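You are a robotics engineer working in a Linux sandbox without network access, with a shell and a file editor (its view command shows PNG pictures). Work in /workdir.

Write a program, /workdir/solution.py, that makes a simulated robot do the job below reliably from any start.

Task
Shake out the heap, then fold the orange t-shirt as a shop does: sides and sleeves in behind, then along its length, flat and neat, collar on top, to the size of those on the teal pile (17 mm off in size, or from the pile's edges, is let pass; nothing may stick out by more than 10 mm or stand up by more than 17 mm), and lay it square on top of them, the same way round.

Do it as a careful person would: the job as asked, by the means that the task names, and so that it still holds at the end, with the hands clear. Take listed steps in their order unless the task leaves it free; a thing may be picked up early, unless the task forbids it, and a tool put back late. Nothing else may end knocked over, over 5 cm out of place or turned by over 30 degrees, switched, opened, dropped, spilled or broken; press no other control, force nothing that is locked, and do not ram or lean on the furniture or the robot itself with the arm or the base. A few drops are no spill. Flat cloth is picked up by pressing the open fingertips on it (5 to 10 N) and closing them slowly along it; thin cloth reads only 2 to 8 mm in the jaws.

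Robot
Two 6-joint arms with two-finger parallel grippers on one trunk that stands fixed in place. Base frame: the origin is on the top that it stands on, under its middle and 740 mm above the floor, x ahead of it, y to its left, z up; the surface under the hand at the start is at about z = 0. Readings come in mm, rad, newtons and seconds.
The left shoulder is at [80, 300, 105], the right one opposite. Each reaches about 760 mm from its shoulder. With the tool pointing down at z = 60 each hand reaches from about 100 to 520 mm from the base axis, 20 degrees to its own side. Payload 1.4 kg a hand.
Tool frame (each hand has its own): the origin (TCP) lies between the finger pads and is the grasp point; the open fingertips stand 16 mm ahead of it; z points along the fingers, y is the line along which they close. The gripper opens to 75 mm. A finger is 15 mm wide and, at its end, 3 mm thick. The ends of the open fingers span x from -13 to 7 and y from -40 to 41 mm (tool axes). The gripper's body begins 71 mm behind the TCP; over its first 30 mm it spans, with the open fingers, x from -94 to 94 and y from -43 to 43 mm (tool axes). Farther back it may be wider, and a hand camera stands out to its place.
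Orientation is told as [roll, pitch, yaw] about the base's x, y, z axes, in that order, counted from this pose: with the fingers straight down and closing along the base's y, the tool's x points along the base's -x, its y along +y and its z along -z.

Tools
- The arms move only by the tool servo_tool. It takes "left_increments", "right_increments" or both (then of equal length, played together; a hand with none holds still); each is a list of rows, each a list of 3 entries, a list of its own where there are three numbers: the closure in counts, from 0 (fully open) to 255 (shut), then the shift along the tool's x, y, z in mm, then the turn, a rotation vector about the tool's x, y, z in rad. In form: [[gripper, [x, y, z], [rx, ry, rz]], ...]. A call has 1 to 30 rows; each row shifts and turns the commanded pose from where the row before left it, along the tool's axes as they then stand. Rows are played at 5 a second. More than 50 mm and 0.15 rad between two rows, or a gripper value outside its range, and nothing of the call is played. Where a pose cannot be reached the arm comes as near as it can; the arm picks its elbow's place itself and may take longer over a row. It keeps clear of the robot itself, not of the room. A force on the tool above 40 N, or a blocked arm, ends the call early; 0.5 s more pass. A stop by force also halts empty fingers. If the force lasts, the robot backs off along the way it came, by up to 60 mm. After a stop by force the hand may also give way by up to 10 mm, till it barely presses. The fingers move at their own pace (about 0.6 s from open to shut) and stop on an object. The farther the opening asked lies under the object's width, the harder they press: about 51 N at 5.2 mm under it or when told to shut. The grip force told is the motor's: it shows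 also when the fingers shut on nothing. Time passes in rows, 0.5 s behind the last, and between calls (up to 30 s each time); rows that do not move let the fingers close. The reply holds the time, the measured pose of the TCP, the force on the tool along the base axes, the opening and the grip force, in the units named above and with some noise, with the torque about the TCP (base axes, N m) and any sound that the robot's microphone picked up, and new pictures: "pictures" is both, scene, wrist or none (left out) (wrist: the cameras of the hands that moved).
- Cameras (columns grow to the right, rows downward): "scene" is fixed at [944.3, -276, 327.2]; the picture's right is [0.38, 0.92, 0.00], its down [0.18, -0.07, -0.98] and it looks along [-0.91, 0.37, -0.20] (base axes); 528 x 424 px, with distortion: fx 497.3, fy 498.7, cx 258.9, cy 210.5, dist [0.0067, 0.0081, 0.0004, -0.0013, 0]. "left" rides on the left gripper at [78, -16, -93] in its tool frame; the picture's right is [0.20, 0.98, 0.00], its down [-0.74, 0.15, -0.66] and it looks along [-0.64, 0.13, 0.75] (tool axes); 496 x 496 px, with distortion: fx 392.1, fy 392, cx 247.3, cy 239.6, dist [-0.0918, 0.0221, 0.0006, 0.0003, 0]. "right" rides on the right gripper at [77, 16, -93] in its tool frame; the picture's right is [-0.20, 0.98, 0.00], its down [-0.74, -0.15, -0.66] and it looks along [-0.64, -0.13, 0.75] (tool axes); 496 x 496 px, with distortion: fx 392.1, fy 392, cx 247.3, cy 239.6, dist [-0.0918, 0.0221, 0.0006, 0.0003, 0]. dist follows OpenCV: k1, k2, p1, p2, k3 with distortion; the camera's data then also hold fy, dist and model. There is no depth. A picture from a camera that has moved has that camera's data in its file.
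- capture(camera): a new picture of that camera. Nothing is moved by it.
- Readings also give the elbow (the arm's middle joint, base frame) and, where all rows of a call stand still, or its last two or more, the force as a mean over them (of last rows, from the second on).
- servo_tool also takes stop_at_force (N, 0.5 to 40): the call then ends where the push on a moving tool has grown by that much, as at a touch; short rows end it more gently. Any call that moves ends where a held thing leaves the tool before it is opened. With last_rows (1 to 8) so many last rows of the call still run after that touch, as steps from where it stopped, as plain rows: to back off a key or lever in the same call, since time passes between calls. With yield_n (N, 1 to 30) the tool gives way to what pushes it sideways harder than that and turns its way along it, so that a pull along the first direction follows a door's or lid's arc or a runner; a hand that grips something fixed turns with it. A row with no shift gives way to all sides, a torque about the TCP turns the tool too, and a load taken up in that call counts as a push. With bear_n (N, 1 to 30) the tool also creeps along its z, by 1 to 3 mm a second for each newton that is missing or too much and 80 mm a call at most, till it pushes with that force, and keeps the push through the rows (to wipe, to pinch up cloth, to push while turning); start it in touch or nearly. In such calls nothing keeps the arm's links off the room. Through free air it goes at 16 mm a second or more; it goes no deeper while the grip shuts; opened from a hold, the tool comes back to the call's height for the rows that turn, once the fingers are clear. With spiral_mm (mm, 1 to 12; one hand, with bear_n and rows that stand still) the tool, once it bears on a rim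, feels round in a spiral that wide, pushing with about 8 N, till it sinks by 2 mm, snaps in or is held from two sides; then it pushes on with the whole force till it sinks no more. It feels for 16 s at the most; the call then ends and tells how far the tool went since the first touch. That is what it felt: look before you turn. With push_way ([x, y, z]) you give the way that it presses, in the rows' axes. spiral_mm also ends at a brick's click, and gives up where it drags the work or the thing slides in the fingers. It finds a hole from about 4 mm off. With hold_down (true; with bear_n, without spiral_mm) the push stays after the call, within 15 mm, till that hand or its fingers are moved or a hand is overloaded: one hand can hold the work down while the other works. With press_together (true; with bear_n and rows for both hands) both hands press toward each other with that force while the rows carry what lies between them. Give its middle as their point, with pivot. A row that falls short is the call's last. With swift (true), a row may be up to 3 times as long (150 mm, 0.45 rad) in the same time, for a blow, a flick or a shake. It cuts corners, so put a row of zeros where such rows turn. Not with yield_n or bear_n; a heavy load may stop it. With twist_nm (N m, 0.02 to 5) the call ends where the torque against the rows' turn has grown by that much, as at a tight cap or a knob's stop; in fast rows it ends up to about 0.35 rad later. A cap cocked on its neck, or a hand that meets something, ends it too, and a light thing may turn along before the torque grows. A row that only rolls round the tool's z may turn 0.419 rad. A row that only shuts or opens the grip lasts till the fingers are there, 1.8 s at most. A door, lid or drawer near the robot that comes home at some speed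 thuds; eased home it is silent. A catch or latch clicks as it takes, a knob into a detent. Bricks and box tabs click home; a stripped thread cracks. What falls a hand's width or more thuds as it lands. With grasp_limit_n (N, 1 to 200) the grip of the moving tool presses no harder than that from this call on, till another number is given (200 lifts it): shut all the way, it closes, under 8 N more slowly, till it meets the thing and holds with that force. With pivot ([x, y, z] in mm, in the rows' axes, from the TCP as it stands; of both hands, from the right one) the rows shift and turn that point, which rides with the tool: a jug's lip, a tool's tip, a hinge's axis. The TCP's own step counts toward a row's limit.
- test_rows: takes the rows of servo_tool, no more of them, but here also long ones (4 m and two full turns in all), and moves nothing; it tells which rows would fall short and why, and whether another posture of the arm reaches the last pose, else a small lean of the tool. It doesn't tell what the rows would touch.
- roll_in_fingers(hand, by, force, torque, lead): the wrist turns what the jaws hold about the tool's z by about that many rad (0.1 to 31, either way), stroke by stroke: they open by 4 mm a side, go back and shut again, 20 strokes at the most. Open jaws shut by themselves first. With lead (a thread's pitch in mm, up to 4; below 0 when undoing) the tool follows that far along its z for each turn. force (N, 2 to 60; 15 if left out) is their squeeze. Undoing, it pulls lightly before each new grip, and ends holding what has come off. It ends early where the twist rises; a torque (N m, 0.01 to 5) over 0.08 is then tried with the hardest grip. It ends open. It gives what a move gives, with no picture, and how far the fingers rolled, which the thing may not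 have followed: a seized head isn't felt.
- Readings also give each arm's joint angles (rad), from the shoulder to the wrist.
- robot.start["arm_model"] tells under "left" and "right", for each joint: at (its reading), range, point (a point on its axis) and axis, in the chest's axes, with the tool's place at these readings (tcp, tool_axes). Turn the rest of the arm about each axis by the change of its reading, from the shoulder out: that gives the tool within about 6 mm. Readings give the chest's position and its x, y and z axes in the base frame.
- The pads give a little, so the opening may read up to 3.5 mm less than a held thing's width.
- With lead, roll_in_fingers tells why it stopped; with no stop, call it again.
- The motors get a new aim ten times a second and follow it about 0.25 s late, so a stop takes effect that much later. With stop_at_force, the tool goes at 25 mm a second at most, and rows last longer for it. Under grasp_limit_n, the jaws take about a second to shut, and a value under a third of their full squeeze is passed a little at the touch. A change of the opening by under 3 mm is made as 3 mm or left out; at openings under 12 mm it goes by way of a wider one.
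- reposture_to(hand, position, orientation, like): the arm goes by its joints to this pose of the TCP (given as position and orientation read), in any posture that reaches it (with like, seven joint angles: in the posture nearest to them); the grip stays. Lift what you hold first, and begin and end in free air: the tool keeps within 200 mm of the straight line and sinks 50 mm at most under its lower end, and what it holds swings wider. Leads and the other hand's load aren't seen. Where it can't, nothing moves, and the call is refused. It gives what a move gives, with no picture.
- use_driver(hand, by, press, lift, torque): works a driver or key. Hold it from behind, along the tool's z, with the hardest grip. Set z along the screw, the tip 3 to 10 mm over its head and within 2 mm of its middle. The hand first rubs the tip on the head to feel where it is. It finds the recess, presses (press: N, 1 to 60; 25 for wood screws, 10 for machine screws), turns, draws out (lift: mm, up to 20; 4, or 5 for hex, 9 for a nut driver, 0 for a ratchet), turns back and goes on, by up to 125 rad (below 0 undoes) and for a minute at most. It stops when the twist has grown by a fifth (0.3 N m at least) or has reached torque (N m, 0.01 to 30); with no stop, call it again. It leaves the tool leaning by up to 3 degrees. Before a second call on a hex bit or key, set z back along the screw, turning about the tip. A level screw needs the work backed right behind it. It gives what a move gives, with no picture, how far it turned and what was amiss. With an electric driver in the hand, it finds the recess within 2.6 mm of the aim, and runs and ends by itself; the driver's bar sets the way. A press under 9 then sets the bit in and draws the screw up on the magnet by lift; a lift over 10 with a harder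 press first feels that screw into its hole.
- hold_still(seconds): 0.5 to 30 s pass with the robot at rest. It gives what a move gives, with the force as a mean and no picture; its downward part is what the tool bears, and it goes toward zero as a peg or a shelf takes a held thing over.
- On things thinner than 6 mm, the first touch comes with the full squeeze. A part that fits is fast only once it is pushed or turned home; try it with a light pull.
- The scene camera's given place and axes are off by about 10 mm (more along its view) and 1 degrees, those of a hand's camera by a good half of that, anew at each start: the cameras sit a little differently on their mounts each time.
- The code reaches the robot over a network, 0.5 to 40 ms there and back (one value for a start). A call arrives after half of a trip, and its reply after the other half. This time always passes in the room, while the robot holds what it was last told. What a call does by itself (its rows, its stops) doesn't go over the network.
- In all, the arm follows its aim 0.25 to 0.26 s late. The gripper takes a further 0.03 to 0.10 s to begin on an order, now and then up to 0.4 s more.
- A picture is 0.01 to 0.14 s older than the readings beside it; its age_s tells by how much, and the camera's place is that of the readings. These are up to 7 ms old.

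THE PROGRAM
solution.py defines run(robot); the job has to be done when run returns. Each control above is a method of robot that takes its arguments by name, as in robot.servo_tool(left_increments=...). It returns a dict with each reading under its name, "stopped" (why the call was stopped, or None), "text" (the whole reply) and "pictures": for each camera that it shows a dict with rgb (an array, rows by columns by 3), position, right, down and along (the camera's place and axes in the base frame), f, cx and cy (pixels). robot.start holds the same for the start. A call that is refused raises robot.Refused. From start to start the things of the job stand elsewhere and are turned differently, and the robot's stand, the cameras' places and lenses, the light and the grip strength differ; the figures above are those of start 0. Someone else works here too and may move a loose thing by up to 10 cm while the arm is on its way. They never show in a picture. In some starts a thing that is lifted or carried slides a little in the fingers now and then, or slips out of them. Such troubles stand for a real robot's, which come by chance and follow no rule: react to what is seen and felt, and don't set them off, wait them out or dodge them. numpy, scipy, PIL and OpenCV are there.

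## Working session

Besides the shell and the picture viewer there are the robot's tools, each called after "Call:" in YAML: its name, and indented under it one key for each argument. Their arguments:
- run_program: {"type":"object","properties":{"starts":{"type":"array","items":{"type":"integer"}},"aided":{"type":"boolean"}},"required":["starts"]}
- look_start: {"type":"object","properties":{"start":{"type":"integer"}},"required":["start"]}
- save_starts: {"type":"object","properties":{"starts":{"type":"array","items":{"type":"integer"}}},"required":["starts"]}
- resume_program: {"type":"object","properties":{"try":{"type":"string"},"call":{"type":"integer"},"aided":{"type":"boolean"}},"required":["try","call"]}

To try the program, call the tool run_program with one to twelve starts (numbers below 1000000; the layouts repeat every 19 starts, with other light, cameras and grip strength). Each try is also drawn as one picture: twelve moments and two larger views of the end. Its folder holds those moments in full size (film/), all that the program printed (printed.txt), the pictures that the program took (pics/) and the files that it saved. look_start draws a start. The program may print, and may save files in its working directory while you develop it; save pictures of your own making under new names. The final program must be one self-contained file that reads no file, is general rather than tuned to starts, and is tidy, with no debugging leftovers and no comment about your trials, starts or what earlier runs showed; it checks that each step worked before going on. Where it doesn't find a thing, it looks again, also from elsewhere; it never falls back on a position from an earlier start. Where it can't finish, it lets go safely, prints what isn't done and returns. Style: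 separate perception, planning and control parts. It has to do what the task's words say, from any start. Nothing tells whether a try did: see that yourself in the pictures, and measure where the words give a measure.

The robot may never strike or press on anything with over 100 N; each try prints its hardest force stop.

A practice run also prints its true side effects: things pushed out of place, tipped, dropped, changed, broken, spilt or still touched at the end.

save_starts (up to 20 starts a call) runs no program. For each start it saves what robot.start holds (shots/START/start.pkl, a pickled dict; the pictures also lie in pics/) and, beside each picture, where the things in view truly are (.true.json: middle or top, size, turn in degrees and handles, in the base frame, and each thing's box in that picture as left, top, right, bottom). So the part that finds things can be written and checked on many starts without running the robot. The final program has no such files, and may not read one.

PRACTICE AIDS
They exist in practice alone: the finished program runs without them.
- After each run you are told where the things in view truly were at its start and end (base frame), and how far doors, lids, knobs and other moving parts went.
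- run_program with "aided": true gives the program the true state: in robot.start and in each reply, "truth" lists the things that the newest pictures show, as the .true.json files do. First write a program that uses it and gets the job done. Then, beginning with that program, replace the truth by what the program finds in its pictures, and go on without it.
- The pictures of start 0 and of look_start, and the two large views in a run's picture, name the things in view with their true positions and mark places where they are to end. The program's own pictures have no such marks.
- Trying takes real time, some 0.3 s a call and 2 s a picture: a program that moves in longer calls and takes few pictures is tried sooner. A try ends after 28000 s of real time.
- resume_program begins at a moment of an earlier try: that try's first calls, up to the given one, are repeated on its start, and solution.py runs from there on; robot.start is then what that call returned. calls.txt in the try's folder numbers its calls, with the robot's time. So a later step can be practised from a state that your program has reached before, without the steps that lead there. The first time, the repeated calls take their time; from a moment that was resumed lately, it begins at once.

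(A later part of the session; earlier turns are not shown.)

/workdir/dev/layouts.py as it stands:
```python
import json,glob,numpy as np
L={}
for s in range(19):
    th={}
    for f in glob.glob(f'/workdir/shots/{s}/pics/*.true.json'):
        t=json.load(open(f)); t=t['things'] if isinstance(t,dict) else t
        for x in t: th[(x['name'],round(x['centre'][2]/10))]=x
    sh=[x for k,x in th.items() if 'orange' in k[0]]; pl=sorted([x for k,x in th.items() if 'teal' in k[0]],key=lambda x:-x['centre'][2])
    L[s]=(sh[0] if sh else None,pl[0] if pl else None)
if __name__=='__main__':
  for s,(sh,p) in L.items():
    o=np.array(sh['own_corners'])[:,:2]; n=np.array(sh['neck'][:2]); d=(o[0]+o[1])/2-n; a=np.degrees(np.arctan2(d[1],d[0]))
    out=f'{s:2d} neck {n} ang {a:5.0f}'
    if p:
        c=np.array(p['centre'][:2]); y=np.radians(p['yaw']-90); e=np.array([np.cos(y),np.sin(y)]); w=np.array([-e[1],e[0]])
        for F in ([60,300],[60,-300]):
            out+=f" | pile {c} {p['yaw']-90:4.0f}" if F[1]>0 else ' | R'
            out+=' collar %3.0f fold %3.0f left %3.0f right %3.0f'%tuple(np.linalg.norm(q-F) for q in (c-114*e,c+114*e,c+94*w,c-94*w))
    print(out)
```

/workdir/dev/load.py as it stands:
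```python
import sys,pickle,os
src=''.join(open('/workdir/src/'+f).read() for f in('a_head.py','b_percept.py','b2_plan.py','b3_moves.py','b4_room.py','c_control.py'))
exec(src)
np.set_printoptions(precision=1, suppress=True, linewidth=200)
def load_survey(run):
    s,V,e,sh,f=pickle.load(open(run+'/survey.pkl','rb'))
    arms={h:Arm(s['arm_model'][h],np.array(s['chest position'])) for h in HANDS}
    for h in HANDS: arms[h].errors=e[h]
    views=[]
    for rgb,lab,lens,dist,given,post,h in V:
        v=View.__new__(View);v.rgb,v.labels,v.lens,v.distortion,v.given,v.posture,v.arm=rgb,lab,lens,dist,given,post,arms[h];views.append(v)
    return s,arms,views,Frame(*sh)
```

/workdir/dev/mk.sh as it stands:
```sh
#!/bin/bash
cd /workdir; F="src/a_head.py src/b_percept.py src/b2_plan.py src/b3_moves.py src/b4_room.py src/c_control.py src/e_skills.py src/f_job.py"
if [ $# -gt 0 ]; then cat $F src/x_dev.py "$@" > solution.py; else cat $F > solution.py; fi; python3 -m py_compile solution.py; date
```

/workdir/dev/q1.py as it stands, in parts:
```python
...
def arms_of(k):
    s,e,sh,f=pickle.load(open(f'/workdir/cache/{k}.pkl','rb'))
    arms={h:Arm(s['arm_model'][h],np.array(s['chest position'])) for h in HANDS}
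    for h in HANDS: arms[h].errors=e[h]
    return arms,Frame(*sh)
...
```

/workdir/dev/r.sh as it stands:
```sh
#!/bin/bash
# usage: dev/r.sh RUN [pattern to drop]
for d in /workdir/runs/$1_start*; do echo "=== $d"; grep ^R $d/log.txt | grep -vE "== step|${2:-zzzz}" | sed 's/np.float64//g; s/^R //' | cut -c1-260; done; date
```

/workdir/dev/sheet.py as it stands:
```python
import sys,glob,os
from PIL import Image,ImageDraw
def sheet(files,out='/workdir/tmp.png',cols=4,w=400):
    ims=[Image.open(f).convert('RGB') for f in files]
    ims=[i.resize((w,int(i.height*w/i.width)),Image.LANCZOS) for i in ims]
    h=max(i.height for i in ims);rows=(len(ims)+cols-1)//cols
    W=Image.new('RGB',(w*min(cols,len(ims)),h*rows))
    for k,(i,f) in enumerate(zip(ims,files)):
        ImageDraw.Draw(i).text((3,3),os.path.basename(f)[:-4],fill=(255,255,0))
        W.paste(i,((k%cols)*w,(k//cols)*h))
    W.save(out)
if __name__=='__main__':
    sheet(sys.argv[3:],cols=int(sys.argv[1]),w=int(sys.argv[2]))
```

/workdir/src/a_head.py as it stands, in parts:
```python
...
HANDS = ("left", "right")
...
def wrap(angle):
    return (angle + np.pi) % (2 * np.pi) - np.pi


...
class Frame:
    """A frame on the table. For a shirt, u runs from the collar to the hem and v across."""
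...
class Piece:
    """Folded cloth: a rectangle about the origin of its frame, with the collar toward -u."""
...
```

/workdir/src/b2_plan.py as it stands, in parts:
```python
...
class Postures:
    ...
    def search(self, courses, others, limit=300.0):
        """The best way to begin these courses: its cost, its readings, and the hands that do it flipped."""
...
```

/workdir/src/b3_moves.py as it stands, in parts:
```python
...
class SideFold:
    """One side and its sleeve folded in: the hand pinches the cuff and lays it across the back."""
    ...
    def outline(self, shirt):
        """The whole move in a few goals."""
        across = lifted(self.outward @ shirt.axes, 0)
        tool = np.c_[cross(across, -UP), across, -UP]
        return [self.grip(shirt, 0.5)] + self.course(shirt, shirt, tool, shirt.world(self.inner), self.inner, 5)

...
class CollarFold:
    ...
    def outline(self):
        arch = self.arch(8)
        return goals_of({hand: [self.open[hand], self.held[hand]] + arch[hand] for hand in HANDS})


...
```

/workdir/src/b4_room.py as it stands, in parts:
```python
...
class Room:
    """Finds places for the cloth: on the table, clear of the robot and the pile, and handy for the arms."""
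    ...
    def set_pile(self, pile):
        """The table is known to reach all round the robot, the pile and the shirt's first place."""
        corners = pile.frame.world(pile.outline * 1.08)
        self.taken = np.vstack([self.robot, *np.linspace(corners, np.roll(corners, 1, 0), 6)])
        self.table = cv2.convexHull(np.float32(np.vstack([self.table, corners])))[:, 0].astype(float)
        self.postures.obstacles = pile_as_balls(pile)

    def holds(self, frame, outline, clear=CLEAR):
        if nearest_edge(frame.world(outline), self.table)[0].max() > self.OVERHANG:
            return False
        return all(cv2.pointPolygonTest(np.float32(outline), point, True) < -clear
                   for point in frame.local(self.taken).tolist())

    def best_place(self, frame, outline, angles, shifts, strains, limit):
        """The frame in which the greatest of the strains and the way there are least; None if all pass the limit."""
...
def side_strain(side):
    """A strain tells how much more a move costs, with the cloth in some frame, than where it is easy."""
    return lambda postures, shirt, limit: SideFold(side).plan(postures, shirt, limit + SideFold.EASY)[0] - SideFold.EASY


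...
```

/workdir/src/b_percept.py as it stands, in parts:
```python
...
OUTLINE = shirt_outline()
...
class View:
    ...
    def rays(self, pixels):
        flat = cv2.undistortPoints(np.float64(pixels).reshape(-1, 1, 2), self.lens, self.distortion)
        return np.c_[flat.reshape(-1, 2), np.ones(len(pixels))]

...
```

View /workdir/tmp.png

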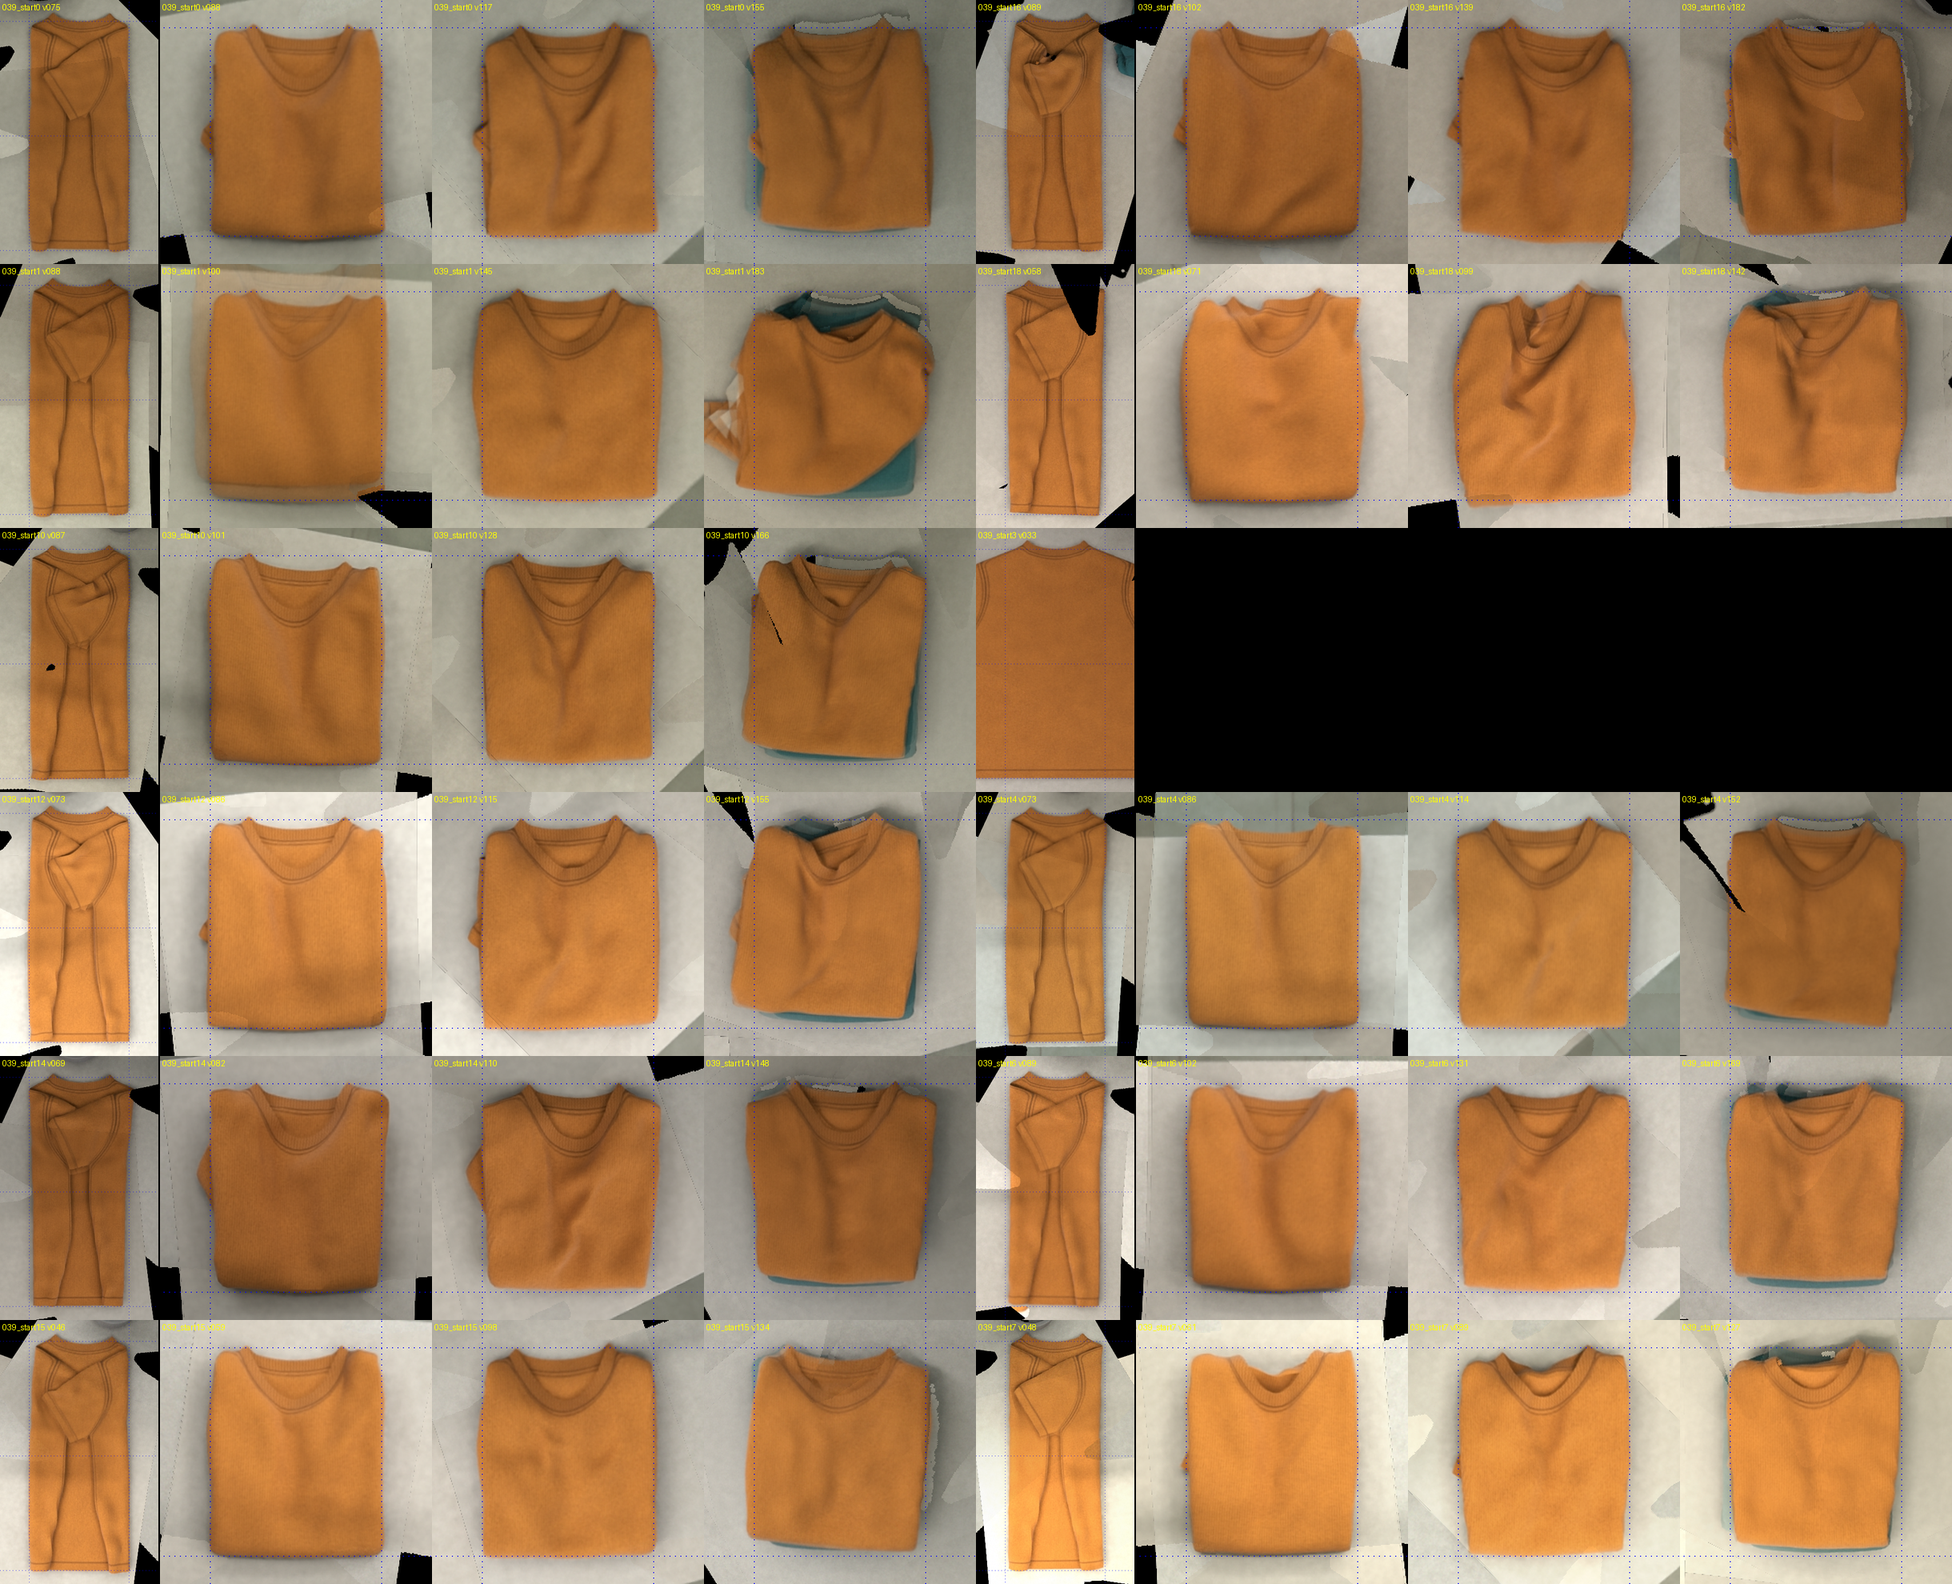

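```bash
cd /workdir && dev/r.sh 039 | grep -E "===|own|strip|scoop|nip" | awk '/===/{print; n=0} /strip/{print prev; print} /packet own/{if(n++==0)print} /scoop|nip/{print} /final own/{print} {prev=$0}' | cut -c1-200
```

```text
=== /workdir/runs/039_start0
  shirt own [[424, 68, 7], [411, -78, 9], [85, 59, 8], [94, -61, 17]] neck [0. 6.] top 26.0 open 0.54
strip (294,11,-0.21) 438x180
  nip 80 True [4.3, 3.2]
  packet own [[-71, -69, 6], [-57, 78, 8], [1, 34, 5], [-8, -101, 7]] neck [-107.    5.] top 41.0 open 0.29
  scoop 122 True [8.2, 8.2] {'left': (0.8000000000000002), 'right': (1.1102230246251565e-16)}
  final own [[-57, -70, 48], [-55, 86, 47], [1, 31, 47], [4, -99, 48]] neck [-103.   -5.] top 75.0 open 0.28
=== /workdir/runs/039_start1
  shirt own [[422, 68, 7], [420, -75, 6], [91, 59, 5], [91, -55, 17]] neck [3. 3.] top 26.0 open 0.54
strip (310,-10,0.02) 436x182
  nip 93 True [3.7, 2.7]
  packet own [[-72, -65, 6], [-67, 77, 5], [-15, 50, 18], [2, -82, 19]] neck [-104.    5.] top 42.0 open 0.29
  scoop 134 True [3.4, 7.8] {'left': (0.8000000000000002), 'right': (1.1102230246251565e-16)}
  scoop 150 True [3.7, 8.2] {'left': (0.8000000000000002), 'right': (1.1102230246251565e-16)}
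  final own [[-41, -97, 42], [31, -156, 10], [-23, -2, 43], [-2, -95, 69]] neck [-72. -10.] top 82.0 open 0.28
=== /workdir/runs/039_start10
  shirt own [[422, 65, 6], [422, -77, 6], [94, 59, 5], [82, -51, 11]] neck [ 5. -0.] top 26.0 open 0.53
strip (309,-21,0.18) 432x180
  nip 92 True [3.8, 3.2]
  packet own [[-70, -68, 6], [-70, 73, 5], [-10, 84, 13], [-8, -58, 17]] neck [-102.    2.] top 45.0 open 0.27
  scoop 133 True [6.5, 7.8] {'left': (0.8000000000000002), 'right': (-0.39999999999999997)}
  final own [[-67, -76, 47], [-74, 56, 44], [-10, 73, 54], [-16, -63, 55]] neck [-99.   2.] top 77.0 open 0.27
=== /workdir/runs/039_start12
  shirt own [[422, 62, 6], [419, -72, 6], [88, 54, 6], [84, -48, 11]] neck [ 2. -0.] top 24.0 open 0.54
strip (300,-6,-0.14) 435x182
  nip 78 True [3.6, 3.2]
  packet own [[-69, -64, 6], [-67, 68, 5], [-19, 44, 7], [0, -101, 8]] neck [-108.    1.] top 37.0 open 0.3
  scoop 120 True [4.8, 8.0] {'left': (0.8000000000000002), 'right': (1.1102230246251565e-16)}
  final own [[-63, -75, 43], [-63, 51, 44], [-25, 24, 53], [-5, -119, 43]] neck [-95. -15.] top 73.0 open 0.27
=== /workdir/runs/039_start14
  shirt own [[420, 65, 6], [416, -64, 6], [70, 29, 13], [75, -48, 13]] neck [9. 4.] top 24.0 open 0.51
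strip (291,-33,-0.15) 428x192
  nip 74 True [2.6, 3.0]
  packet own [[-75, -62, 6], [-70, 66, 5], [-36, 87, 14], [-25, -78, 12]] neck [-101.    8.] top 46.0 open 0.28
  scoop 115 True [6.3, 7.3] {'left': (0.20000000000000007), 'right': (1.1102230246251565e-16)}
  final own [[-70, -67, 48], [-70, 62, 47], [-42, 82, 54], [-24, -80, 52]] neck [-106.    4.] top 75.0 open 0.27
=== /workdir/runs/039_start15
  shirt own [[427, 66, 7], [419, -80, 5], [89, 59, 5], [95, -60, 15]] neck [4. 8.] top 23.0 open 0.53
strip (292,-43,0.05) 436x174
  nip 51 True [3.1, 2.7]
  packet own [[-75, -66, 6], [-65, 79, 5], [-22, 48, 8], [14, -54, 16]] neck [-104.   -2.] top 37.0 open 0.29
  scoop 103 True [5.1, 7.4] {'left': (0.20000000000000007), 'right': (0.20000000000000007)}
  final own [[-67, -64, 43], [-48, 65, 47], [-32, 40, 47], [9, -50, 61]] neck [-102.   -3.] top 73.0 open 0.28
=== /workdir/runs/039_start16
  shirt own [[418, 71, 6], [413, -53, 6], [77, 46, 6], [77, -48, 18]] neck [-1.  2.] top 30.0 open 0.51
strip (463,-328,0.95) 436x166
  shirt own [[423, 67, 6], [415, -57, 6], [79, 48, 5], [80, -48, 18]] neck [2. 3.] top 29.0 open 0.51
strip (383,-281,0.51) 436x122
  shirt own [[419, 67, 6], [415, -57, 6], [78, 46, 7], [76, -49, 19]] neck [0. 2.] top 29.0 open 0.5
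strip (277,-149,-0.33) 439x164
  shirt own [[422, 66, 6], [415, -57, 6], [80, 48, 5], [77, -48, 17]] neck [-0.  3.] top 30.0 open 0.52
strip (346,-188,-0.20) 438x168
  nip 94 True [3.0, 4.2]
  packet own [[-54, -75, 6], [-51, 48, 5], [20, 35, 14], [-8, -105, 7]] neck [-107.    4.] top 42.0 open 0.29
  scoop 144 True [7.2, 7.5] {'left': (0.20000000000000007), 'right': (0.20000000000000007)}
  final own [[-46, -79, 48], [-47, 48, 47], [25, 40, 57], [-5, -100, 49]] neck [-108.    7.] top 80.0 open 0.29
=== /workdir/runs/039_start18
  shirt own [[416, 70, 6], [409, -62, 6], [78, 61, 6], [82, -65, 21]] neck [0. 1.] top 24.0 open 0.51
strip (448,-316,0.89) 434x180
  shirt own [[425, 64, 6], [412, -68, 6], [85, 62, 6], [89, -63, 21]] neck [7. 3.] top 24.0 open 0.51
strip (354,-227,0.42) 430x180
  nip 63 True [2.7, 2.7]
  packet own [[-60, -72, 6], [-54, 61, 5], [17, 12, 5], [0, -43, 18]] neck [-108.   -1.] top 45.0 open 0.29
  scoop 104 True [7.8, 7.3] {'left': (0.4), 'right': (1.1102230246251565e-16)}
  final own [[-53, -72, 47], [-58, 58, 47], [7, 16, 49], [-6, -38, 57]] neck [-104.   -2.] top 76.0 open 0.28
=== /workdir/runs/039_start3
=== /workdir/runs/039_start4
  shirt own [[421, 73, 7], [418, -74, 6], [94, 58, 6], [88, -59, 18]] neck [5. 2.] top 23.0 open 0.51
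strip (301,-28,-0.03) 432x178
  nip 78 True [3.5, 2.9]
  packet own [[-77, -75, 6], [-73, 72, 5], [-26, 50, 20], [0, -84, 13]] neck [-104.    2.] top 40.0 open 0.27
  scoop 119 True [7.0, 8.1] {'left': (0.8000000000000002), 'right': (-0.39999999999999997)}
  final own [[-68, -82, 48], [-64, 58, 45], [-28, 43, 58], [-6, -86, 55]] neck [-102.    2.] top 73.0 open 0.27
=== /workdir/runs/039_start6
  shirt own [[421, 60, 6], [414, -74, 5], [67, 29, 12], [81, -63, 18]] neck [3. 3.] top 23.0 open 0.48
strip (305,-22,-0.01) 432x174
  nip 94 True [3.6, 3.6]
  packet own [[-77, -60, 6], [-71, 73, 5], [-16, 38, 16], [3, -63, 8]] neck [-101.    3.] top 48.0 open 0.26
  scoop 136 True [6.2, 8.7] {'left': (0.6000000000000002), 'right': (1.1102230246251565e-16)}
  final own [[-75, -60, 47], [-72, 68, 47], [-24, 35, 53], [1, -68, 53]] neck [-99.  -2.] top 79.0 open 0.26
=== /workdir/runs/039_start7
  shirt own [[422, 63, 7], [417, -74, 6], [88, 70, 8], [84, -68, 20]] neck [1. 0.] top 23.0 open 0.5
strip (282,17,-0.10) 436x172
  nip 53 True [3.1, 2.7]
  packet own [[-75, -62, 6], [-68, 73, 5], [-5, 83, 13], [7, -89, 9]] neck [-78.   7.] top 40.0 open 0.26
  scoop 94 True [7.8, 7.4] {'left': (0.8000000000000002), 'right': (0.20000000000000007)}
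  final own [[-66, -68, 45], [-68, 70, 47], [-6, 83, 53], [6, -86, 45]] neck [-89.  -2.] top 73.0 open 0.26
```

```bash
cd /workdir && ls -la dev/*.py | awk '{print $6,$7,$8,$9}' | tr '\n' ';'; echo; grep -n -iE "HEIGHT|arch|POWER" dev/e*.py | cut -c1-220 | head -40; ls runs | tr '\n' ' '
```

```text
Dec 26 06:37 dev/cal.py;Dec 26 06:39 dev/cal2.py;Dec 26 06:42 dev/cal3.py;Dec 26 06:43 dev/cal4.py;Dec 26 08:10 dev/crop.py;Dec 26 06:29 dev/e1.py;Dec 26 07:38 dev/e10.py;Dec 26 07:45 dev/e11.py;Dec 26 08:01 dev/e12.py;Dec 26 08:13 dev/e13.py;Dec 26 08:13 dev/e14.py;Dec 26 08:33 dev/e15.py;Dec 26 08:53 dev/e16.py;Dec 26 09:29 dev/e17.py;Dec 26 09:56 dev/e18.py;Dec 26 10:02 dev/e19.py;Dec 26 06:34 dev/e2.py;Dec 26 10:23 dev/e20.py;Dec 26 10:37 dev/e21.py;Dec 26 10:39 dev/e22.py;Dec 26 11:00 dev/e23.py;Dec 26 11:21 dev/e24.py;Dec 26 12:12 dev/e25.py;Dec 26 12:39 dev/e26.py;Dec 26 13:12 dev/e27.py;Dec 26 13:55 dev/e28.py;Dec 26 14:13 dev/e29.py;Dec 26 06:47 dev/e3.py;Dec 26 14:16 dev/e30.py;Dec 26 14:21 dev/e31.py;Dec 26 06:51 dev/e4.py;Dec 26 07:06 dev/e5.py;Dec 26 07:14 dev/e6.py;Dec 26 07:20 dev/e7.py;Dec 26 07:28 dev/e8.py;Dec 26 07:28 dev/e8r.py;Dec 26 12:36 dev/ed.py;Dec 26 07:05 dev/g1.py;Dec 26 07:09 dev/g2.py;Dec 26 07:10 dev/g3.py;Dec 26 07:11 dev/g4.py;Dec 26 13:06 dev/h1.py;Dec 26 13:06 dev/h2.py;Dec 26 13:49 dev/hv.py;Dec 26 06:28 dev/kin.py;Dec 26 07:01 dev/layouts.py;Dec 26 06:34 dev/lib0.py;Dec 26 11:44 dev/load.py;Dec 26 08:48 dev/m1.py;Dec 26 10:56 dev/old_grip.py;Dec 26 07:12 dev/p1.py;Dec 26 10:38 dev/p10.py;Dec 26 10:56 dev/p11.py;Dec 26 11:21 dev/p12.py;Dec 26 11:20 dev/p13.py;Dec 26 14:21 dev/p14.py;Dec 26 11:38 dev/p15.py;Dec 26 11:42 dev/p16.py;Dec 26 12:38 dev/p17.py;Dec 26 13:11 dev/p18.py;Dec 26 14:20 dev/p19.py;Dec 26 08:11 dev/p2.py;Dec 26 14:21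 dev/p20.py;Dec 26 08:51 dev/p3.py;Dec 26 09:45 dev/p4.py;Dec 26 09:55 dev/p5.py;Dec 26 10:21 dev/p6.py;Dec 26 10:22 dev/p7.py;Dec 26 10:33 dev/p8.py;Dec 26 10:37 dev/p9.py;Dec 26 07:14 dev/prim.py;Dec 26 10:23 dev/prim10.py;Dec 26 10:37 dev/prim11.py;Dec 26 10:39 dev/prim12.py;Dec 26 08:13 dev/prim2.py;Dec 26 08:01 dev/prim3.py;Dec 26 08:13 dev/prim4.py;Dec 26 08:13 dev/prim5.py;Dec 26 08:33 dev/prim6.py;Dec 26 08:53 dev/prim7.py;Dec 26 09:29 dev/prim8.py;Dec 26 10:02 dev/prim9.py;Dec 26 12:28 dev/q1.py;Dec 26 13:03 dev/q2.py;Dec 26 13:04 dev/q3.py;Dec 26 13:08 dev/q4.py;Dec 26 13:10 dev/q5.py;Dec 26 12:31 dev/q6.py;Dec 26 12:32 dev/q7.py;Dec 26 06:31 dev/sheet.py;Dec 26 08:53 dev/t1.py;Dec 26 06:41 dev/tips.py;Dec 26 12:59 dev/v.py;Dec 26 06:34 dev/views.py;
dev/e15.py:4:         5: dict(side=dict(H=40, du=-12, bulge=20), hem={'left': 0}, lay=dict(power=1.25)),
dev/e15.py:5:         12: dict(side=dict(H=60, du=-15, bulge=30), hem={'left': 52, 'right': -52}, lay=dict(power=1.8, span=26)),
dev/e15.py:7:         24: dict(side=dict(H=50, du=-15, bulge=40, at=.25), hem={'right': 0}, lay=dict(us=0, dip=0, power=1.3)),
dev/e16.py:4:         5: dict(side=dict(H=40, du=-15, bulge=20, span=28), hem=dict(span=36, margin=5), lay=dict(power=1.25)),
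dev/e16.py:5:         12: dict(side=dict(H=55, du=-15, bulge=20, span=30, back=(30, 15), wide=30), hem=dict(inset=12), lay=dict(power=1.8, span=34)),
dev/e16.py:7:         24: dict(side=dict(H=50, du=-18, bulge=35, span=30), hem=dict(margin=0, span=40), lay=dict(us=-30, dip=0, power=1.3)),
dev/e21.py:46:    P = {2: dict(du=-15, hem=dict(lean=.95, H=85, power=3., bite=20), carry=dict(lean=.95)),
dev/e21.py:47:         5: dict(du=-25, hem=dict(lean=.7, depth=14, H=85, power=3., bite=22), carry=dict(lean=.7, depth=14)),
dev/e21.py:49:         17: dict(du=-30, hem=dict(lean=.45, depth=10, H=110, power=2.5, bite=22), carry=dict(lean=.45, depth=10))}[START]
dev/e22.py:49:    P = {2: dict(hem=dict(H=185, power=1.2, depth=12), carry=dict(lean=.95)),
dev/e22.py:50:         5: dict(hem=dict(H=185, power=1.7, depth=12), carry=dict(lean=.7, depth=14)),
dev/e22.py:51:         13: dict(hem=dict(H=150, power=2., lean=.7, depth=15), carry=dict(lean=1.2, depth=22)),
dev/e22.py:52:         17: dict(hem=dict(H=100, power=2.5, depth=12), carry=dict(lean=.45, depth=10))}[START]
dev/e23.py:36:    arch = fold.arch(32); H.move(goals_of(arch), pictures=PICS); say('RESULT over', H.widths())
dev/e23.py:37:    H.slip_out({h: a[-1] for h, a in arch.items()}); eyes.park(*HANDS)
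dev/e23.py:47:                options.append((d.postures.search(slide_courses(presses, start, end, 8., 70., 6), d.aim)[0] + 3 * abs(end.angle - start.angle), h, line, end))
dev/e24.py:36:    arch = fold.arch(32); H.move(goals_of(arch), pictures=PICS); say('RESULT over', H.widths())
dev/e24.py:37:    H.slip_out({h: a[-1] for h, a in arch.items()}); eyes.park(*HANDS)
dev/e24.py:47:                options.append((d.postures.search(slide_courses(presses, start, end, 8., 70., 6), d.aim)[0] + 3 * abs(end.angle - start.angle), h, line, end))
dev/e29.py:7:        best = min(((job.postures.search(Slide(job.packet.frame, f, {h: (np.array([U, 0.]), LINE)}, 8.0, OPEN).outline(), {}, 60.)[0], h) for h in HANDS))
002_start1 004_start5 005_start0 005_start10 005_start16 005_start5 006_start1 006_start12 006_start14 006_start16 006_start2 006_start3 006_start5 006_start6 007_start1 007_start12 007_start2 007_start6 008_start1 009_start2 009_start5 010_start1 010_start14 010_start2 010_start6 011_start1 011_start12 011_start14 011_start2 011_start21 011_start24 011_start5 011_start6 012_start12 012_start13 012_start17 012_start2 012_start21 012_start24 012_start4 012_start5 013_start12 013_start13 013_start17 013_start2 013_start21 013_start24 013_start4 013_start5 014_start2 015_start13 016_start13 017_start13 018_start13 019_start12 019_start13 019_start17 019_start2 019_start21 019_start24 019_start4 019_start5 020_start12 020_start13 020_start17 020_start2 020_start21 020_start24 020_start4 020_start5 021_start12 021_start13 021_start17 021_start2 021_start21 021_start24 021_start4 021_start5 022_start12 022_start17 022_start2 022_start5 023_start12 023_start17 023_start2 023_start5 024_start2 025_start2 026_start12 026_start17 026_start2 026_start5 027_start12 027_start17 027_start2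 027_start5 028_start13 028_start17 028_start2 028_start5 029_start17 029_start2 029_start4 029_start5 030_start17 030_start2 030_start4 030_start5 031_start14 031_start16 031_start17 031_start6 032_start14 032_start16 032_start19 032_start6 033_start11 033_start12 033_start14 033_start15 033_start16 033_start18 033_start3 033_start4 033_start6 033_start7 033_start8 033_start9 034_start14 035_start14 036_start14 037_start14 038_start16 039_start0 039_start1 039_start10 039_start12 039_start14 039_start15 039_start16 039_start18 039_start3 039_start4 039_start6 039_start7 
```

```bash
cd /workdir && python3 dev/sheet.py 3 600 runs/039_start0/v075_shirt.png runs/039_start12/v073_shirt.png runs/039_start15/v046_shirt.png; grep -n "fold_in_half\|nip" runs/039_start0/log.txt | cut -c1-200 | head -30
```

```text
95:R   plan ['fold_in_half', 'run'] 31 []
96:  [76] travel<begin<fold_in_half    t=202.6 real=637 l aim[144.3 125.7  79.6] off[ 1.2 -0.1  2.6] z[ -1 -22 -97] F[ 1.  -0.3  0.7] e=2.38 w=35.5 
97:  [76] travel<begin<fold_in_half    t=202.6 real=637 r aim[110.3 -32.9  79.6] off[-1.4  0.3  0.2] z[  4  48 -88] F[ 0.2 -0.3  0.3] e=2.40 w=35.8 
98:  [77] move<descend<nip             t=203.9 real=639 l aim[144.3 125.7  23.6] off[ 1.1 -0.2  3.3] z[ -1 -24 -97] F[-0.3 -1.1 -0.2] e=2.61 w=35.5 
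99:  [77] move<descend<nip             t=203.9 real=639 r aim[110.3 -32.9  23.6] off[-1.   1.1  3.3] z[ -2  51 -86] F[-0.1  0.9  1.4] e=2.61 w=35.8 
100:  [78] move<nip<fold_in_half        t=205.1 real=646 l aim[142.8 127.5   8.5] off[1.1 0.5 2.2] z[ -1 -25 -97] F[-1.1 -0.7  0.8] e=2.67 w=35.5 
101:  [78] move<nip<fold_in_half        t=205.1 real=646 r aim[110.5 -35.9   7.7] off[-1.   0.3  4.6] z[ -2  49 -87] F[-3.2 -4.5  8.6] e=2.64 w=35.8 
102:  [79] move<nip<fold_in_half        t=207.0 real=668 l aim[140.8 123.5   7.2] off[ 1.9 -1.7  3. ] z[  0 -27 -96] F[0.4 0.1 0.9] e=2.68 w=4.3 
103:  [79] move<nip<fold_in_half        t=207.0 real=668 r aim[111.4 -32.3   5.7] off[-0.4  0.5  2.3] z[ -4  49 -87] F[-0.4 -1.9  1.9] e=2.65 w=3.4 
104:  [80] move<glide<nip               t=208.4 real=688 l aim[143.4 125.8  23.9] off[ 1.5  1.7 -1.9] z[ -4 -26 -96] F[-1.4 -0.2 -0.7] e=2.62 w=4.3 
105:  [80] move<glide<nip               t=208.4 real=688 r aim[111.  -33.5  24. ] off[-1.   0.3  1.1] z[  5  57 -82] F[1.  1.6 0.4] e=2.70 w=3.2 
106:R   nip 80 True [4.3, 3.2]
107:  [82] move<fold_in_half<run        t=216.0 real=775 l aim[507.1  48.2  26. ] off[ 1.8 -2.1  6.7] z[-15 -91 -40] F[ 2.5 -0.1 -0.2] e=0.47 w=2.6 
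108:  [82] move<fold_in_half<run        t=216.0 real=775 r aim[ 474.6 -111.3   26. ] off[-2.4  1.8  1.2] z[ 18  89 -42] F[-2.7  0.  -0.1] e=1.75 w=3.0 
109:  [83] move<slip_out<fold_in_half   t=218.8 real=791 l aim[516.5  91.9 113.9] off[ 0.5 -2.2 -7.2] z[ -5 -92 -40] F[-2.1  0.3 -0.1] e=0.53 w=25.8 
110:  [83] move<slip_out<fold_in_half   t=218.8 real=791 r aim[ 465.3 -155.   113.8] off[-0.6 -0.1 -7.4] z[ 20  89 -41] F[ 0.3  1.1 -0.7] e=1.61 w=26.1 
120:  [90] travel<pat<fold_in_half      t=235.1 real=812 r aim[459.4  34.   63. ] off[-3.1  1.8  5.3] z[ 24  21 -95] F[0.8 0.6 0.2] e=0.58 w=19.8 
121:  [92] pat<fold_in_half<run         t=248.0 real=912 r aim[359.9 -65.8  63. ] off[-1.  -0.9 -7.7] z[   1    1 -100] F[-0.2  0.3 -0.5] e=1.26 w=19.8 
```

View /workdir/tmp.png

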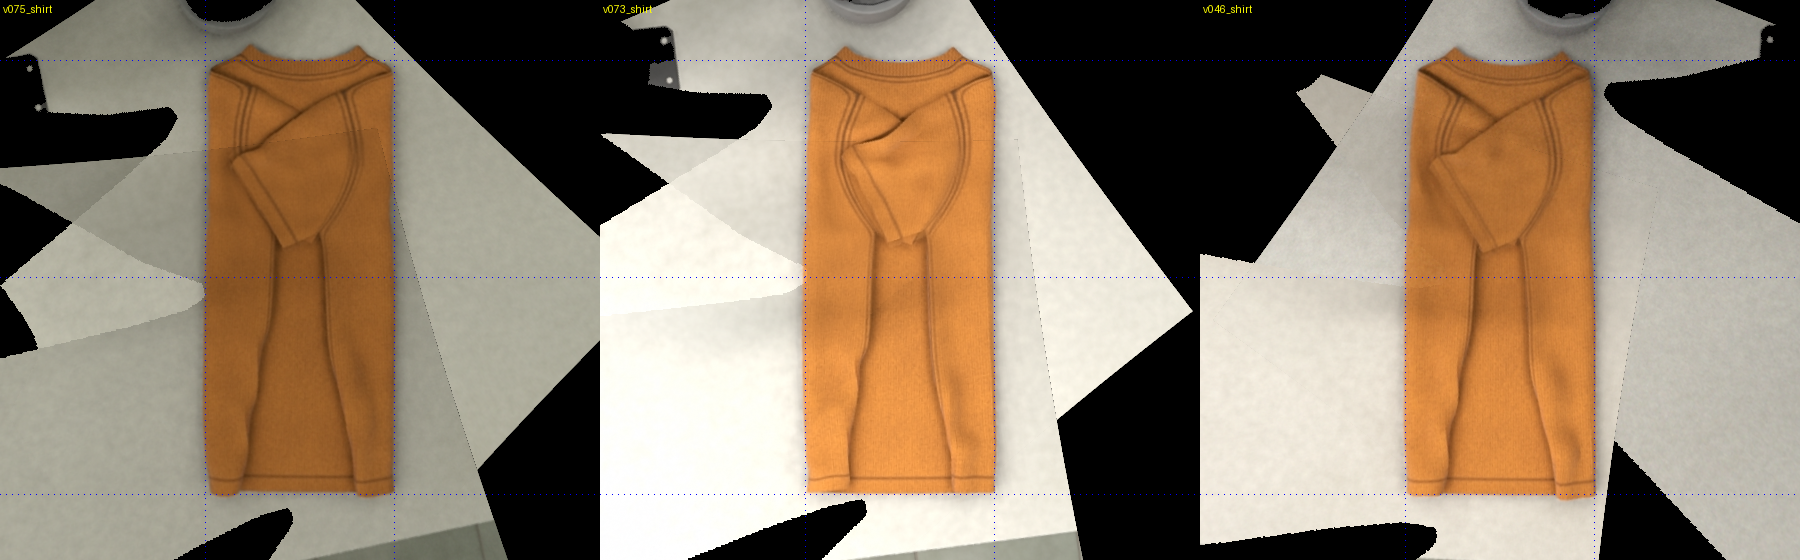

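```bash
cd /workdir && for s in 0 1 10 12 14 15 16 4 6 7; do echo == $s; grep -E "scoop" runs/039_start$s/log.txt | grep -E "move<scoop|^R" | grep -v " r aim" | sed 's/real=[0-9]* //; s/np.float64//g' | cut -c30-190; done
```

```text
== 0
e       t=343.2 l aim[436.   49.5  24.5] off[2.7 1.2 4.9] z[  9 -94 -33] F[0.2 0.1 0.8] e=1.87 w=54.1 
e       t=345.4 l aim[433.1  60.6  -8.7] off[ 4.5 -6.8 20.2] z[ 19 -88 -44] F[ 1.3 -0.3  3.6] e=1.98 w=8.2 
 {'left': (0.8000000000000002), 'right': (1.1102230246251565e-16)}
== 1
e       t=345.6 l aim[457.5  17.5  24.3] off[-0.3  1.1  6.7] z[  6 -94 -33] F[-1.   0.8  1.3] e=1.76 w=53.7 
e       t=347.8 l aim[454.3  29.   -9.8] off[ 4.2 -5.5 17.4] z[ 18 -87 -45] F[ 1.5 -0.7  3.3] e=1.87 w=3.4 
 {'left': (0.8000000000000002), 'right': (1.1102230246251565e-16)}
e       t=381.8 l aim[455.6  19.7  24.3] off[-0.4  0.8  5.5] z[  7 -94 -33] F[-0.3  0.2 -0.5] e=1.78 w=54.1 
e       t=384.0 l aim[452.3  31.1  -9.7] off[ 3.4 -7.  17.4] z[ 18 -87 -45] F[ 0.7 -1.   3.4] e=1.88 w=4.1 
 {'left': (0.8000000000000002), 'right': (1.1102230246251565e-16)}
== 10
e       t=371.7 l aim[445.4  46.9  24.4] off[4.7 9.2 1.9] z[  5 -95 -31] F[1.  2.6 3. ] e=1.77 w=53.7 
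e       t=374.0 l aim[442.8  58.1  -9. ] off[ 3.3 -4.  15.3] z[ 16 -89 -44] F[1.1 0.5 3.7] e=1.91 w=6.8 
 {'left': (0.8000000000000002), 'right': (-0.39999999999999997)}
== 12
e       t=345.6 l aim[447.   91.7  24.4] off[5.7 7.5 4.3] z[  8 -94 -32] F[1.2 2.1 1.1] e=1.79 w=53.9 
e       t=347.8 l aim[444.4 102.6  -8.2] off[ 3.2 -3.9 15.4] z[ 17 -88 -45] F[ 0.4 -0.7  3.6] e=1.95 w=4.9 
 {'left': (0.8000000000000002), 'right': (1.1102230246251565e-16)}
== 14
e       t=336.1 l aim[448.5 -23.2  23.9] off[5.6 6.5 4.5] z[-22 -92 -32] F[-0.8 -0.5  1.5] e=1.27 w=53.8 
e       t=338.3 l aim[449.5 -12.1  -9.9] off[ 2.1 -4.5 18.9] z[-11 -88 -46] F[ 1.4 -0.9  3.2] e=1.46 w=6.3 
 {'left': (0.20000000000000007), 'right': (1.1102230246251565e-16)}
== 15
e       t=297.0 l aim[412.9 100.5  24.4] off[3.9 3.5 5.2] z[ -3 -95 -32] F[2.6 1.3 0.5] e=1.68 w=54.6 
e       t=299.8 l aim[412.4 111.4  -7.7] off[ 1.1 -6.1 15.5] z[  9 -89 -44] F[1.2 0.4 3.2] e=1.90 w=5.1 
 {'left': (0.20000000000000007), 'right': (0.20000000000000007)}
== 16
e       t=536.0 l aim[ 465.3 -146.7   20.7] off[0.7 2.9 7.2] z[ 32 -89 -33] F[-1.   0.8  1.3] e=1.93 w=54.0 
e       t=538.1 l aim[ 456.7 -132.2  -20.3] off[ 9.5 -9.8 30.5] z[ 20 -87 -46] F[-0.3  0.3  2.6] e=1.80 w=7.2 
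 {'left': (0.20000000000000007), 'right': (0.20000000000000007)}
== 4
e       t=338.6 l aim[445.8  22.5  24.3] off[-1.4  1.7  4.2] z[  9 -94 -33] F[-0.3  1.4  0.3] e=1.78 w=53.9 
e       t=340.8 l aim[442.6  33.8  -9.7] off[ 3.6 -5.5 15.2] z[ 22 -87 -45] F[ 2.  -0.4  2.7] e=1.90 w=7.2 
 {'left': (0.8000000000000002), 'right': (-0.39999999999999997)}
== 6
e       t=378.2 l aim[423.9  83.3  24.3] off[6.7 6.3 3.7] z[ -7 -94 -32] F[2.3 1.9 2.4] e=1.60 w=53.5 
e       t=380.4 l aim[423.7  94.3  -8.1] off[ 3.6 -2.4 13.5] z[  3 -89 -45] F[0.9 0.8 3.1] e=1.81 w=6.4 
 {'left': (0.6000000000000002), 'right': (1.1102230246251565e-16)}
== 7
       t=275.1 l aim[422.1  87.   24.6] off[2.8 4.9 3.9] z[ 11 -94 -32] F[0.8 0.7 0.4] e=2.00 w=53.8 
       t=277.3 l aim[419.   97.9  -7.7] off[ 1.2 -5.  17.3] z[ 20 -87 -45] F[0.2 0.5 3.6] e=2.12 w=7.8 
{'left': (0.8000000000000002), 'right': (0.20000000000000007)}
```

```bash
cd /workdir && grep -n "^R" runs/039_start3/log.txt | cut -c1-250; cat dev/p19.py dev/q1.py; sed -n 1,60p dev/p14.py
```

```text
1:R == step 0 finding the shirt and the pile at call 0 t 0 real 0
31:R calibrated (260,-504,0.79) 0.32
37:R pile 29 (252,53,0.75) 215x176 [([1.0, 4.0], -1.0), ([-9.0, 4.0], -3.0)]
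38:R == step 1 laying the shirt out within reach at call 29 t 64 real 75
44:R shirt 33 (258,-502,0.79) [] 
45:R   shirt own [[434, 167, 2], [433, -166, 2], [87, -252, 3], [87, 254, 3]] neck [-1.  1.] top 10.0 open 1.0
46:R == step 2 folding in a side and its sleeve at call 33 t 71 real 148
47:R   plan ['fold_side', 'run'] 7 ['right']
49:R   sleeve [-2. 12.] 0.0 0.87
54:R   pinch 38 [75.0, 4.2]
62:R == step 3 folding in a side and its sleeve at call 48 t 142 real 366
64:R TROUBLE Trouble('the arms cannot reach') 
exec(open('/workdir/dev/p14.py').read())
np.set_printoptions(precision=2,suppress=True)
for k in range(19):
    sh,pile=lay(k); P.obstacles=pile_as_balls(pile); out=[]
    for side in (-1,1):
        f=SideFold(side)
        for h in HANDS:
            o={h:f.outline(sh)}; c,q,fl=P.search(o,{},60)
            if q:
                path,_,_=P.follow({h:[g.flipped() if fl else g for g in o[h]]},q)
                T=[arms[h].true_pose(p[0])[1] for p in path[h]]
                out.append('%+d %s %2.0f lean %.2f tilt %.2f e %.2f|'%(side,h[0],c,np.arccos(-T[0][2,2]),T[0][2,1],path[h][0][0][2]))
    print(k,*out)
exec(open('/workdir/dev/load.py').read())
np.set_printoptions(precision=2)
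def arms_of(k):
    s,e,sh,f=pickle.load(open(f'/workdir/cache/{k}.pkl','rb'))
    arms={h:Arm(s['arm_model'][h],np.array(s['chest position'])) for h in HANDS}
    for h in HANDS: arms[h].errors=e[h]
    return arms,Frame(*sh)
if __name__=='__main__':
  for k,strip in ((14,Piece(Frame(np.array([297,-31.]),.04),431,182)),(6,Piece(Frame(np.array([313,-39.]),-.11),430,186)),(17,Piece(Frame(np.array([294,-4.]),-.04),435,182))):
    arms,_=arms_of(k); P=Postures(arms)
    c,q,fl=P.search(CollarFold(strip).outline(),{})
    print(k,c,fl)
    for h in HANDS:
        b=Body(arms[h],q[h]); print(h,q[h],b.tip, 'tool x',b.tool[:,0])
        if h=='left': print(np.c_[b.balls,Body.RADII].round()[[3,7,8,11,12,13,14,15,16,17,18,19]].astype(int).tolist())
  print(arms['left'].limits)
exec(open('/workdir/dev/load.py').read()); exec(open('/workdir/dev/layouts.py').read().split("if __name__")[0])
import time
s,arms,views,shirt=load_survey('/workdir/runs/006_start12')
P=Postures(arms)
def lay(k):
    sh,p=L[k]; o=np.array(sh['own_corners'])[:,:2]; n=np.array(sh['neck'][:2],float); d=(o[0]+o[1])/2-n
    return Frame(n,bearing(d)), Piece(Frame(np.array(p['centre'][:2]),wrap(np.radians(p['yaw']-90))),229.,189.)
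park={h:Eyes.PARK for h in HANDS}
def breakdown(o,limit=2000):
    c,q,fl=P.search(o,{},limit); print('cost',round(min(c,9999)),fl)
    if q is None: return
    rows={h:[] for h in o}
    for gs in zip(*o.values()):
        gs={h:(g.flipped() if h in fl else g) for h,g in zip(o,gs)}
        q,m,cst=P.solve(gs,q)
        for h,g in gs.items():
            tool=arms[h].true_pose(q[h])[1]
            rows[h].append('%.0f/'%m+','.join('%.2f'%np.arccos(np.clip((tool@w[0])@w[1],-1,1)) for w in g.wishes)+(str(q[h][3:]) if m>1 or cst>20 else ''))
    for h in o: print('  ',h[0],' '.join(rows[h]))
```

```bash
cd /workdir && cat dev/load.py && dev/mk.sh && cat > dev/q8.py <<'E'
exec(open('/workdir/dev/q1.py').read().split("if __name__")[0]); exec(open('/workdir/dev/layouts.py').read().split("if __name__")[0])
import time,sys
def world(k):
    arms,sh=arms_of(k); p=L[k%19][1]; pile=Piece(Frame(np.array(p['centre'][:2]),wrap(np.radians(p['yaw']-90))),215.,177.)
    room=Room(arms,sh); room.set_pile(pile); return arms,sh,pile,room
if __name__=='__main__':
  for k in (3,16,18):
    arms,sh,pile,room=world(k); P=room.postures
    print(k,sh,[a.foot for a in arms.values()], room.table.round().tolist())
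    for side in (-1,1): print(side,[(h,round(P.search({h:SideFold(side).outline(sh)},{},300)[0],1)) for h in HANDS], sh.world(SideFold(side).inner))
    print('holds',room.holds(sh,OUTLINE), sh.world(OUTLINE).round().tolist())
    t=time.time(); r=room.best_place(sh,OUTLINE,np.linspace(-.3,.3,7),np.arange(-160,161,20),[side_strain(s) for s in (-1,1)],60.); print(r,time.time()-t, r and [side_strain(s)(P,r,100) for s in (-1,1)])
E
python3 dev/q8.py
```

```text
import sys,pickle,os
src=''.join(open('/workdir/src/'+f).read() for f in('a_head.py','b_percept.py','b2_plan.py','b3_moves.py','b4_room.py','c_control.py'))
exec(src)
np.set_printoptions(precision=1, suppress=True, linewidth=200)
def load_survey(run):
    s,V,e,sh,f=pickle.load(open(run+'/survey.pkl','rb'))
    arms={h:Arm(s['arm_model'][h],np.array(s['chest position'])) for h in HANDS}
    for h in HANDS: arms[h].errors=e[h]
    views=[]
    for rgb,lab,lens,dist,given,post,h in V:
        v=View.__new__(View);v.rgb,v.labels,v.lens,v.distortion,v.given,v.posture,v.arm=rgb,lab,lens,dist,given,post,arms[h];views.append(v)
    return s,arms,views,Frame(*sh)
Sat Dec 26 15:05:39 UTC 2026
3 Frame(origin=array([ 259.61, -504.13]), angle=np.float64(0.793865314182253)) [array([ 59.9, 299.9]), array([  59.9, -300.1])] [[683.0, -311.0], [400.0, 64.0], [100.0, 398.0], [20.0, 398.0], [17.0, 45.0], [17.0, -45.0], [20.0, -398.0], [287.0, -554.0], [398.0, -594.0], [498.0, -621.0], [514.0, -618.0]]
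-1 [('left', inf), ('right', np.float64(15.5))] [ 486.72 -585.56]
1 [('left', inf), ('right', inf)] [ 174.34 -278.43]
holds True [[446.0, -78.0], [259.0, -268.0], [245.0, -228.0], [142.0, -252.0], [139.0, -268.0], [167.0, -367.0], [208.0, -460.0], [209.0, -478.0], [232.0, -485.0], [260.0, -504.0], [279.0, -531.0], [287.0, -554.0], [304.0, -555.0], [398.0, -594.0], [498.0, -621.0], [514.0, -618.0], [535.0, -515.0], [496.0, -501.0], [683.0, -311.0]]
Frame(origin=array([ 279.61, -504.13]), angle=np.float64(0.793865314182253)) 4.004177093505859 [np.float64(9.86333108068705), np.float64(6.60898506898069)]
16 Frame(origin=array([ 355.16, -510.81]), angle=np.float64(1.0024087543607307)) [array([ 60. , 300.1]), array([  60. , -299.9])] [[729.0, -234.0], [100.0, 398.0], [20.0, 398.0], [17.0, 45.0], [17.0, -45.0], [20.0, -398.0], [392.0, -554.0], [509.0, -570.0], [613.0, -576.0], [627.0, -570.0]]
-1 [('left', inf), ('right', np.float64(23.0))] [ 594.21 -543.46]
1 [('left', inf), ('right', np.float64(11.2))] [ 225.01 -307.65]
holds True [[449.0, -55.0], [305.0, -280.0], [283.0, -244.0], [187.0, -289.0], [188.0, -304.0], [236.0, -396.0], [296.0, -479.0], [300.0, -495.0], [324.0, -498.0], [355.0, -511.0], [380.0, -533.0], [392.0, -554.0], [409.0, -551.0], [509.0, -570.0], [613.0, -576.0], [627.0, -570.0], [627.0, -464.0], [586.0, -459.0], [729.0, -234.0]]
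Frame(origin=array([ 353.31, -501.16]), angle=np.float64(1.1024087543607308)) 1.5648887157440186 [np.float64(8.228640871630532), np.float64(5.278828872641347)]
18 Frame(origin=array([ 343.4 , -491.76]), angle=np.float64(0.9643666736250576)) [array([ 59.9, 300.1]), array([  59.9, -299.9])] [[728.0, -230.0], [100.0, 398.0], [20.0, 398.0], [17.0, 45.0], [17.0, -45.0], [20.0, -398.0], [379.0, -536.0], [495.0, -557.0], [598.0, -566.0], [613.0, -561.0]]
-1 [('left', inf), ('right', np.float64(20.9))] [ 581.04 -533.48]
1 [('left', inf), ('right', np.float64(10.5))] [ 221.07 -283.8 ]
holds True [[454.0, -40.0], [302.0, -259.0], [282.0, -223.0], [184.0, -263.0], [184.0, -279.0], [229.0, -372.0], [285.0, -457.0], [289.0, -474.0], [313.0, -477.0], [343.0, -492.0], [367.0, -515.0], [379.0, -536.0], [396.0, -534.0], [495.0, -557.0], [598.0, -566.0], [613.0, -561.0], [617.0, -455.0], [576.0, -449.0], [728.0, -230.0]]
Frame(origin=array([ 306.85, -479.01]), angle=np.float64(0.8643666736250576)) 1.0006334781646729 [np.float64(3.4115870094427123), np.float64(4.065143399179764)]
```

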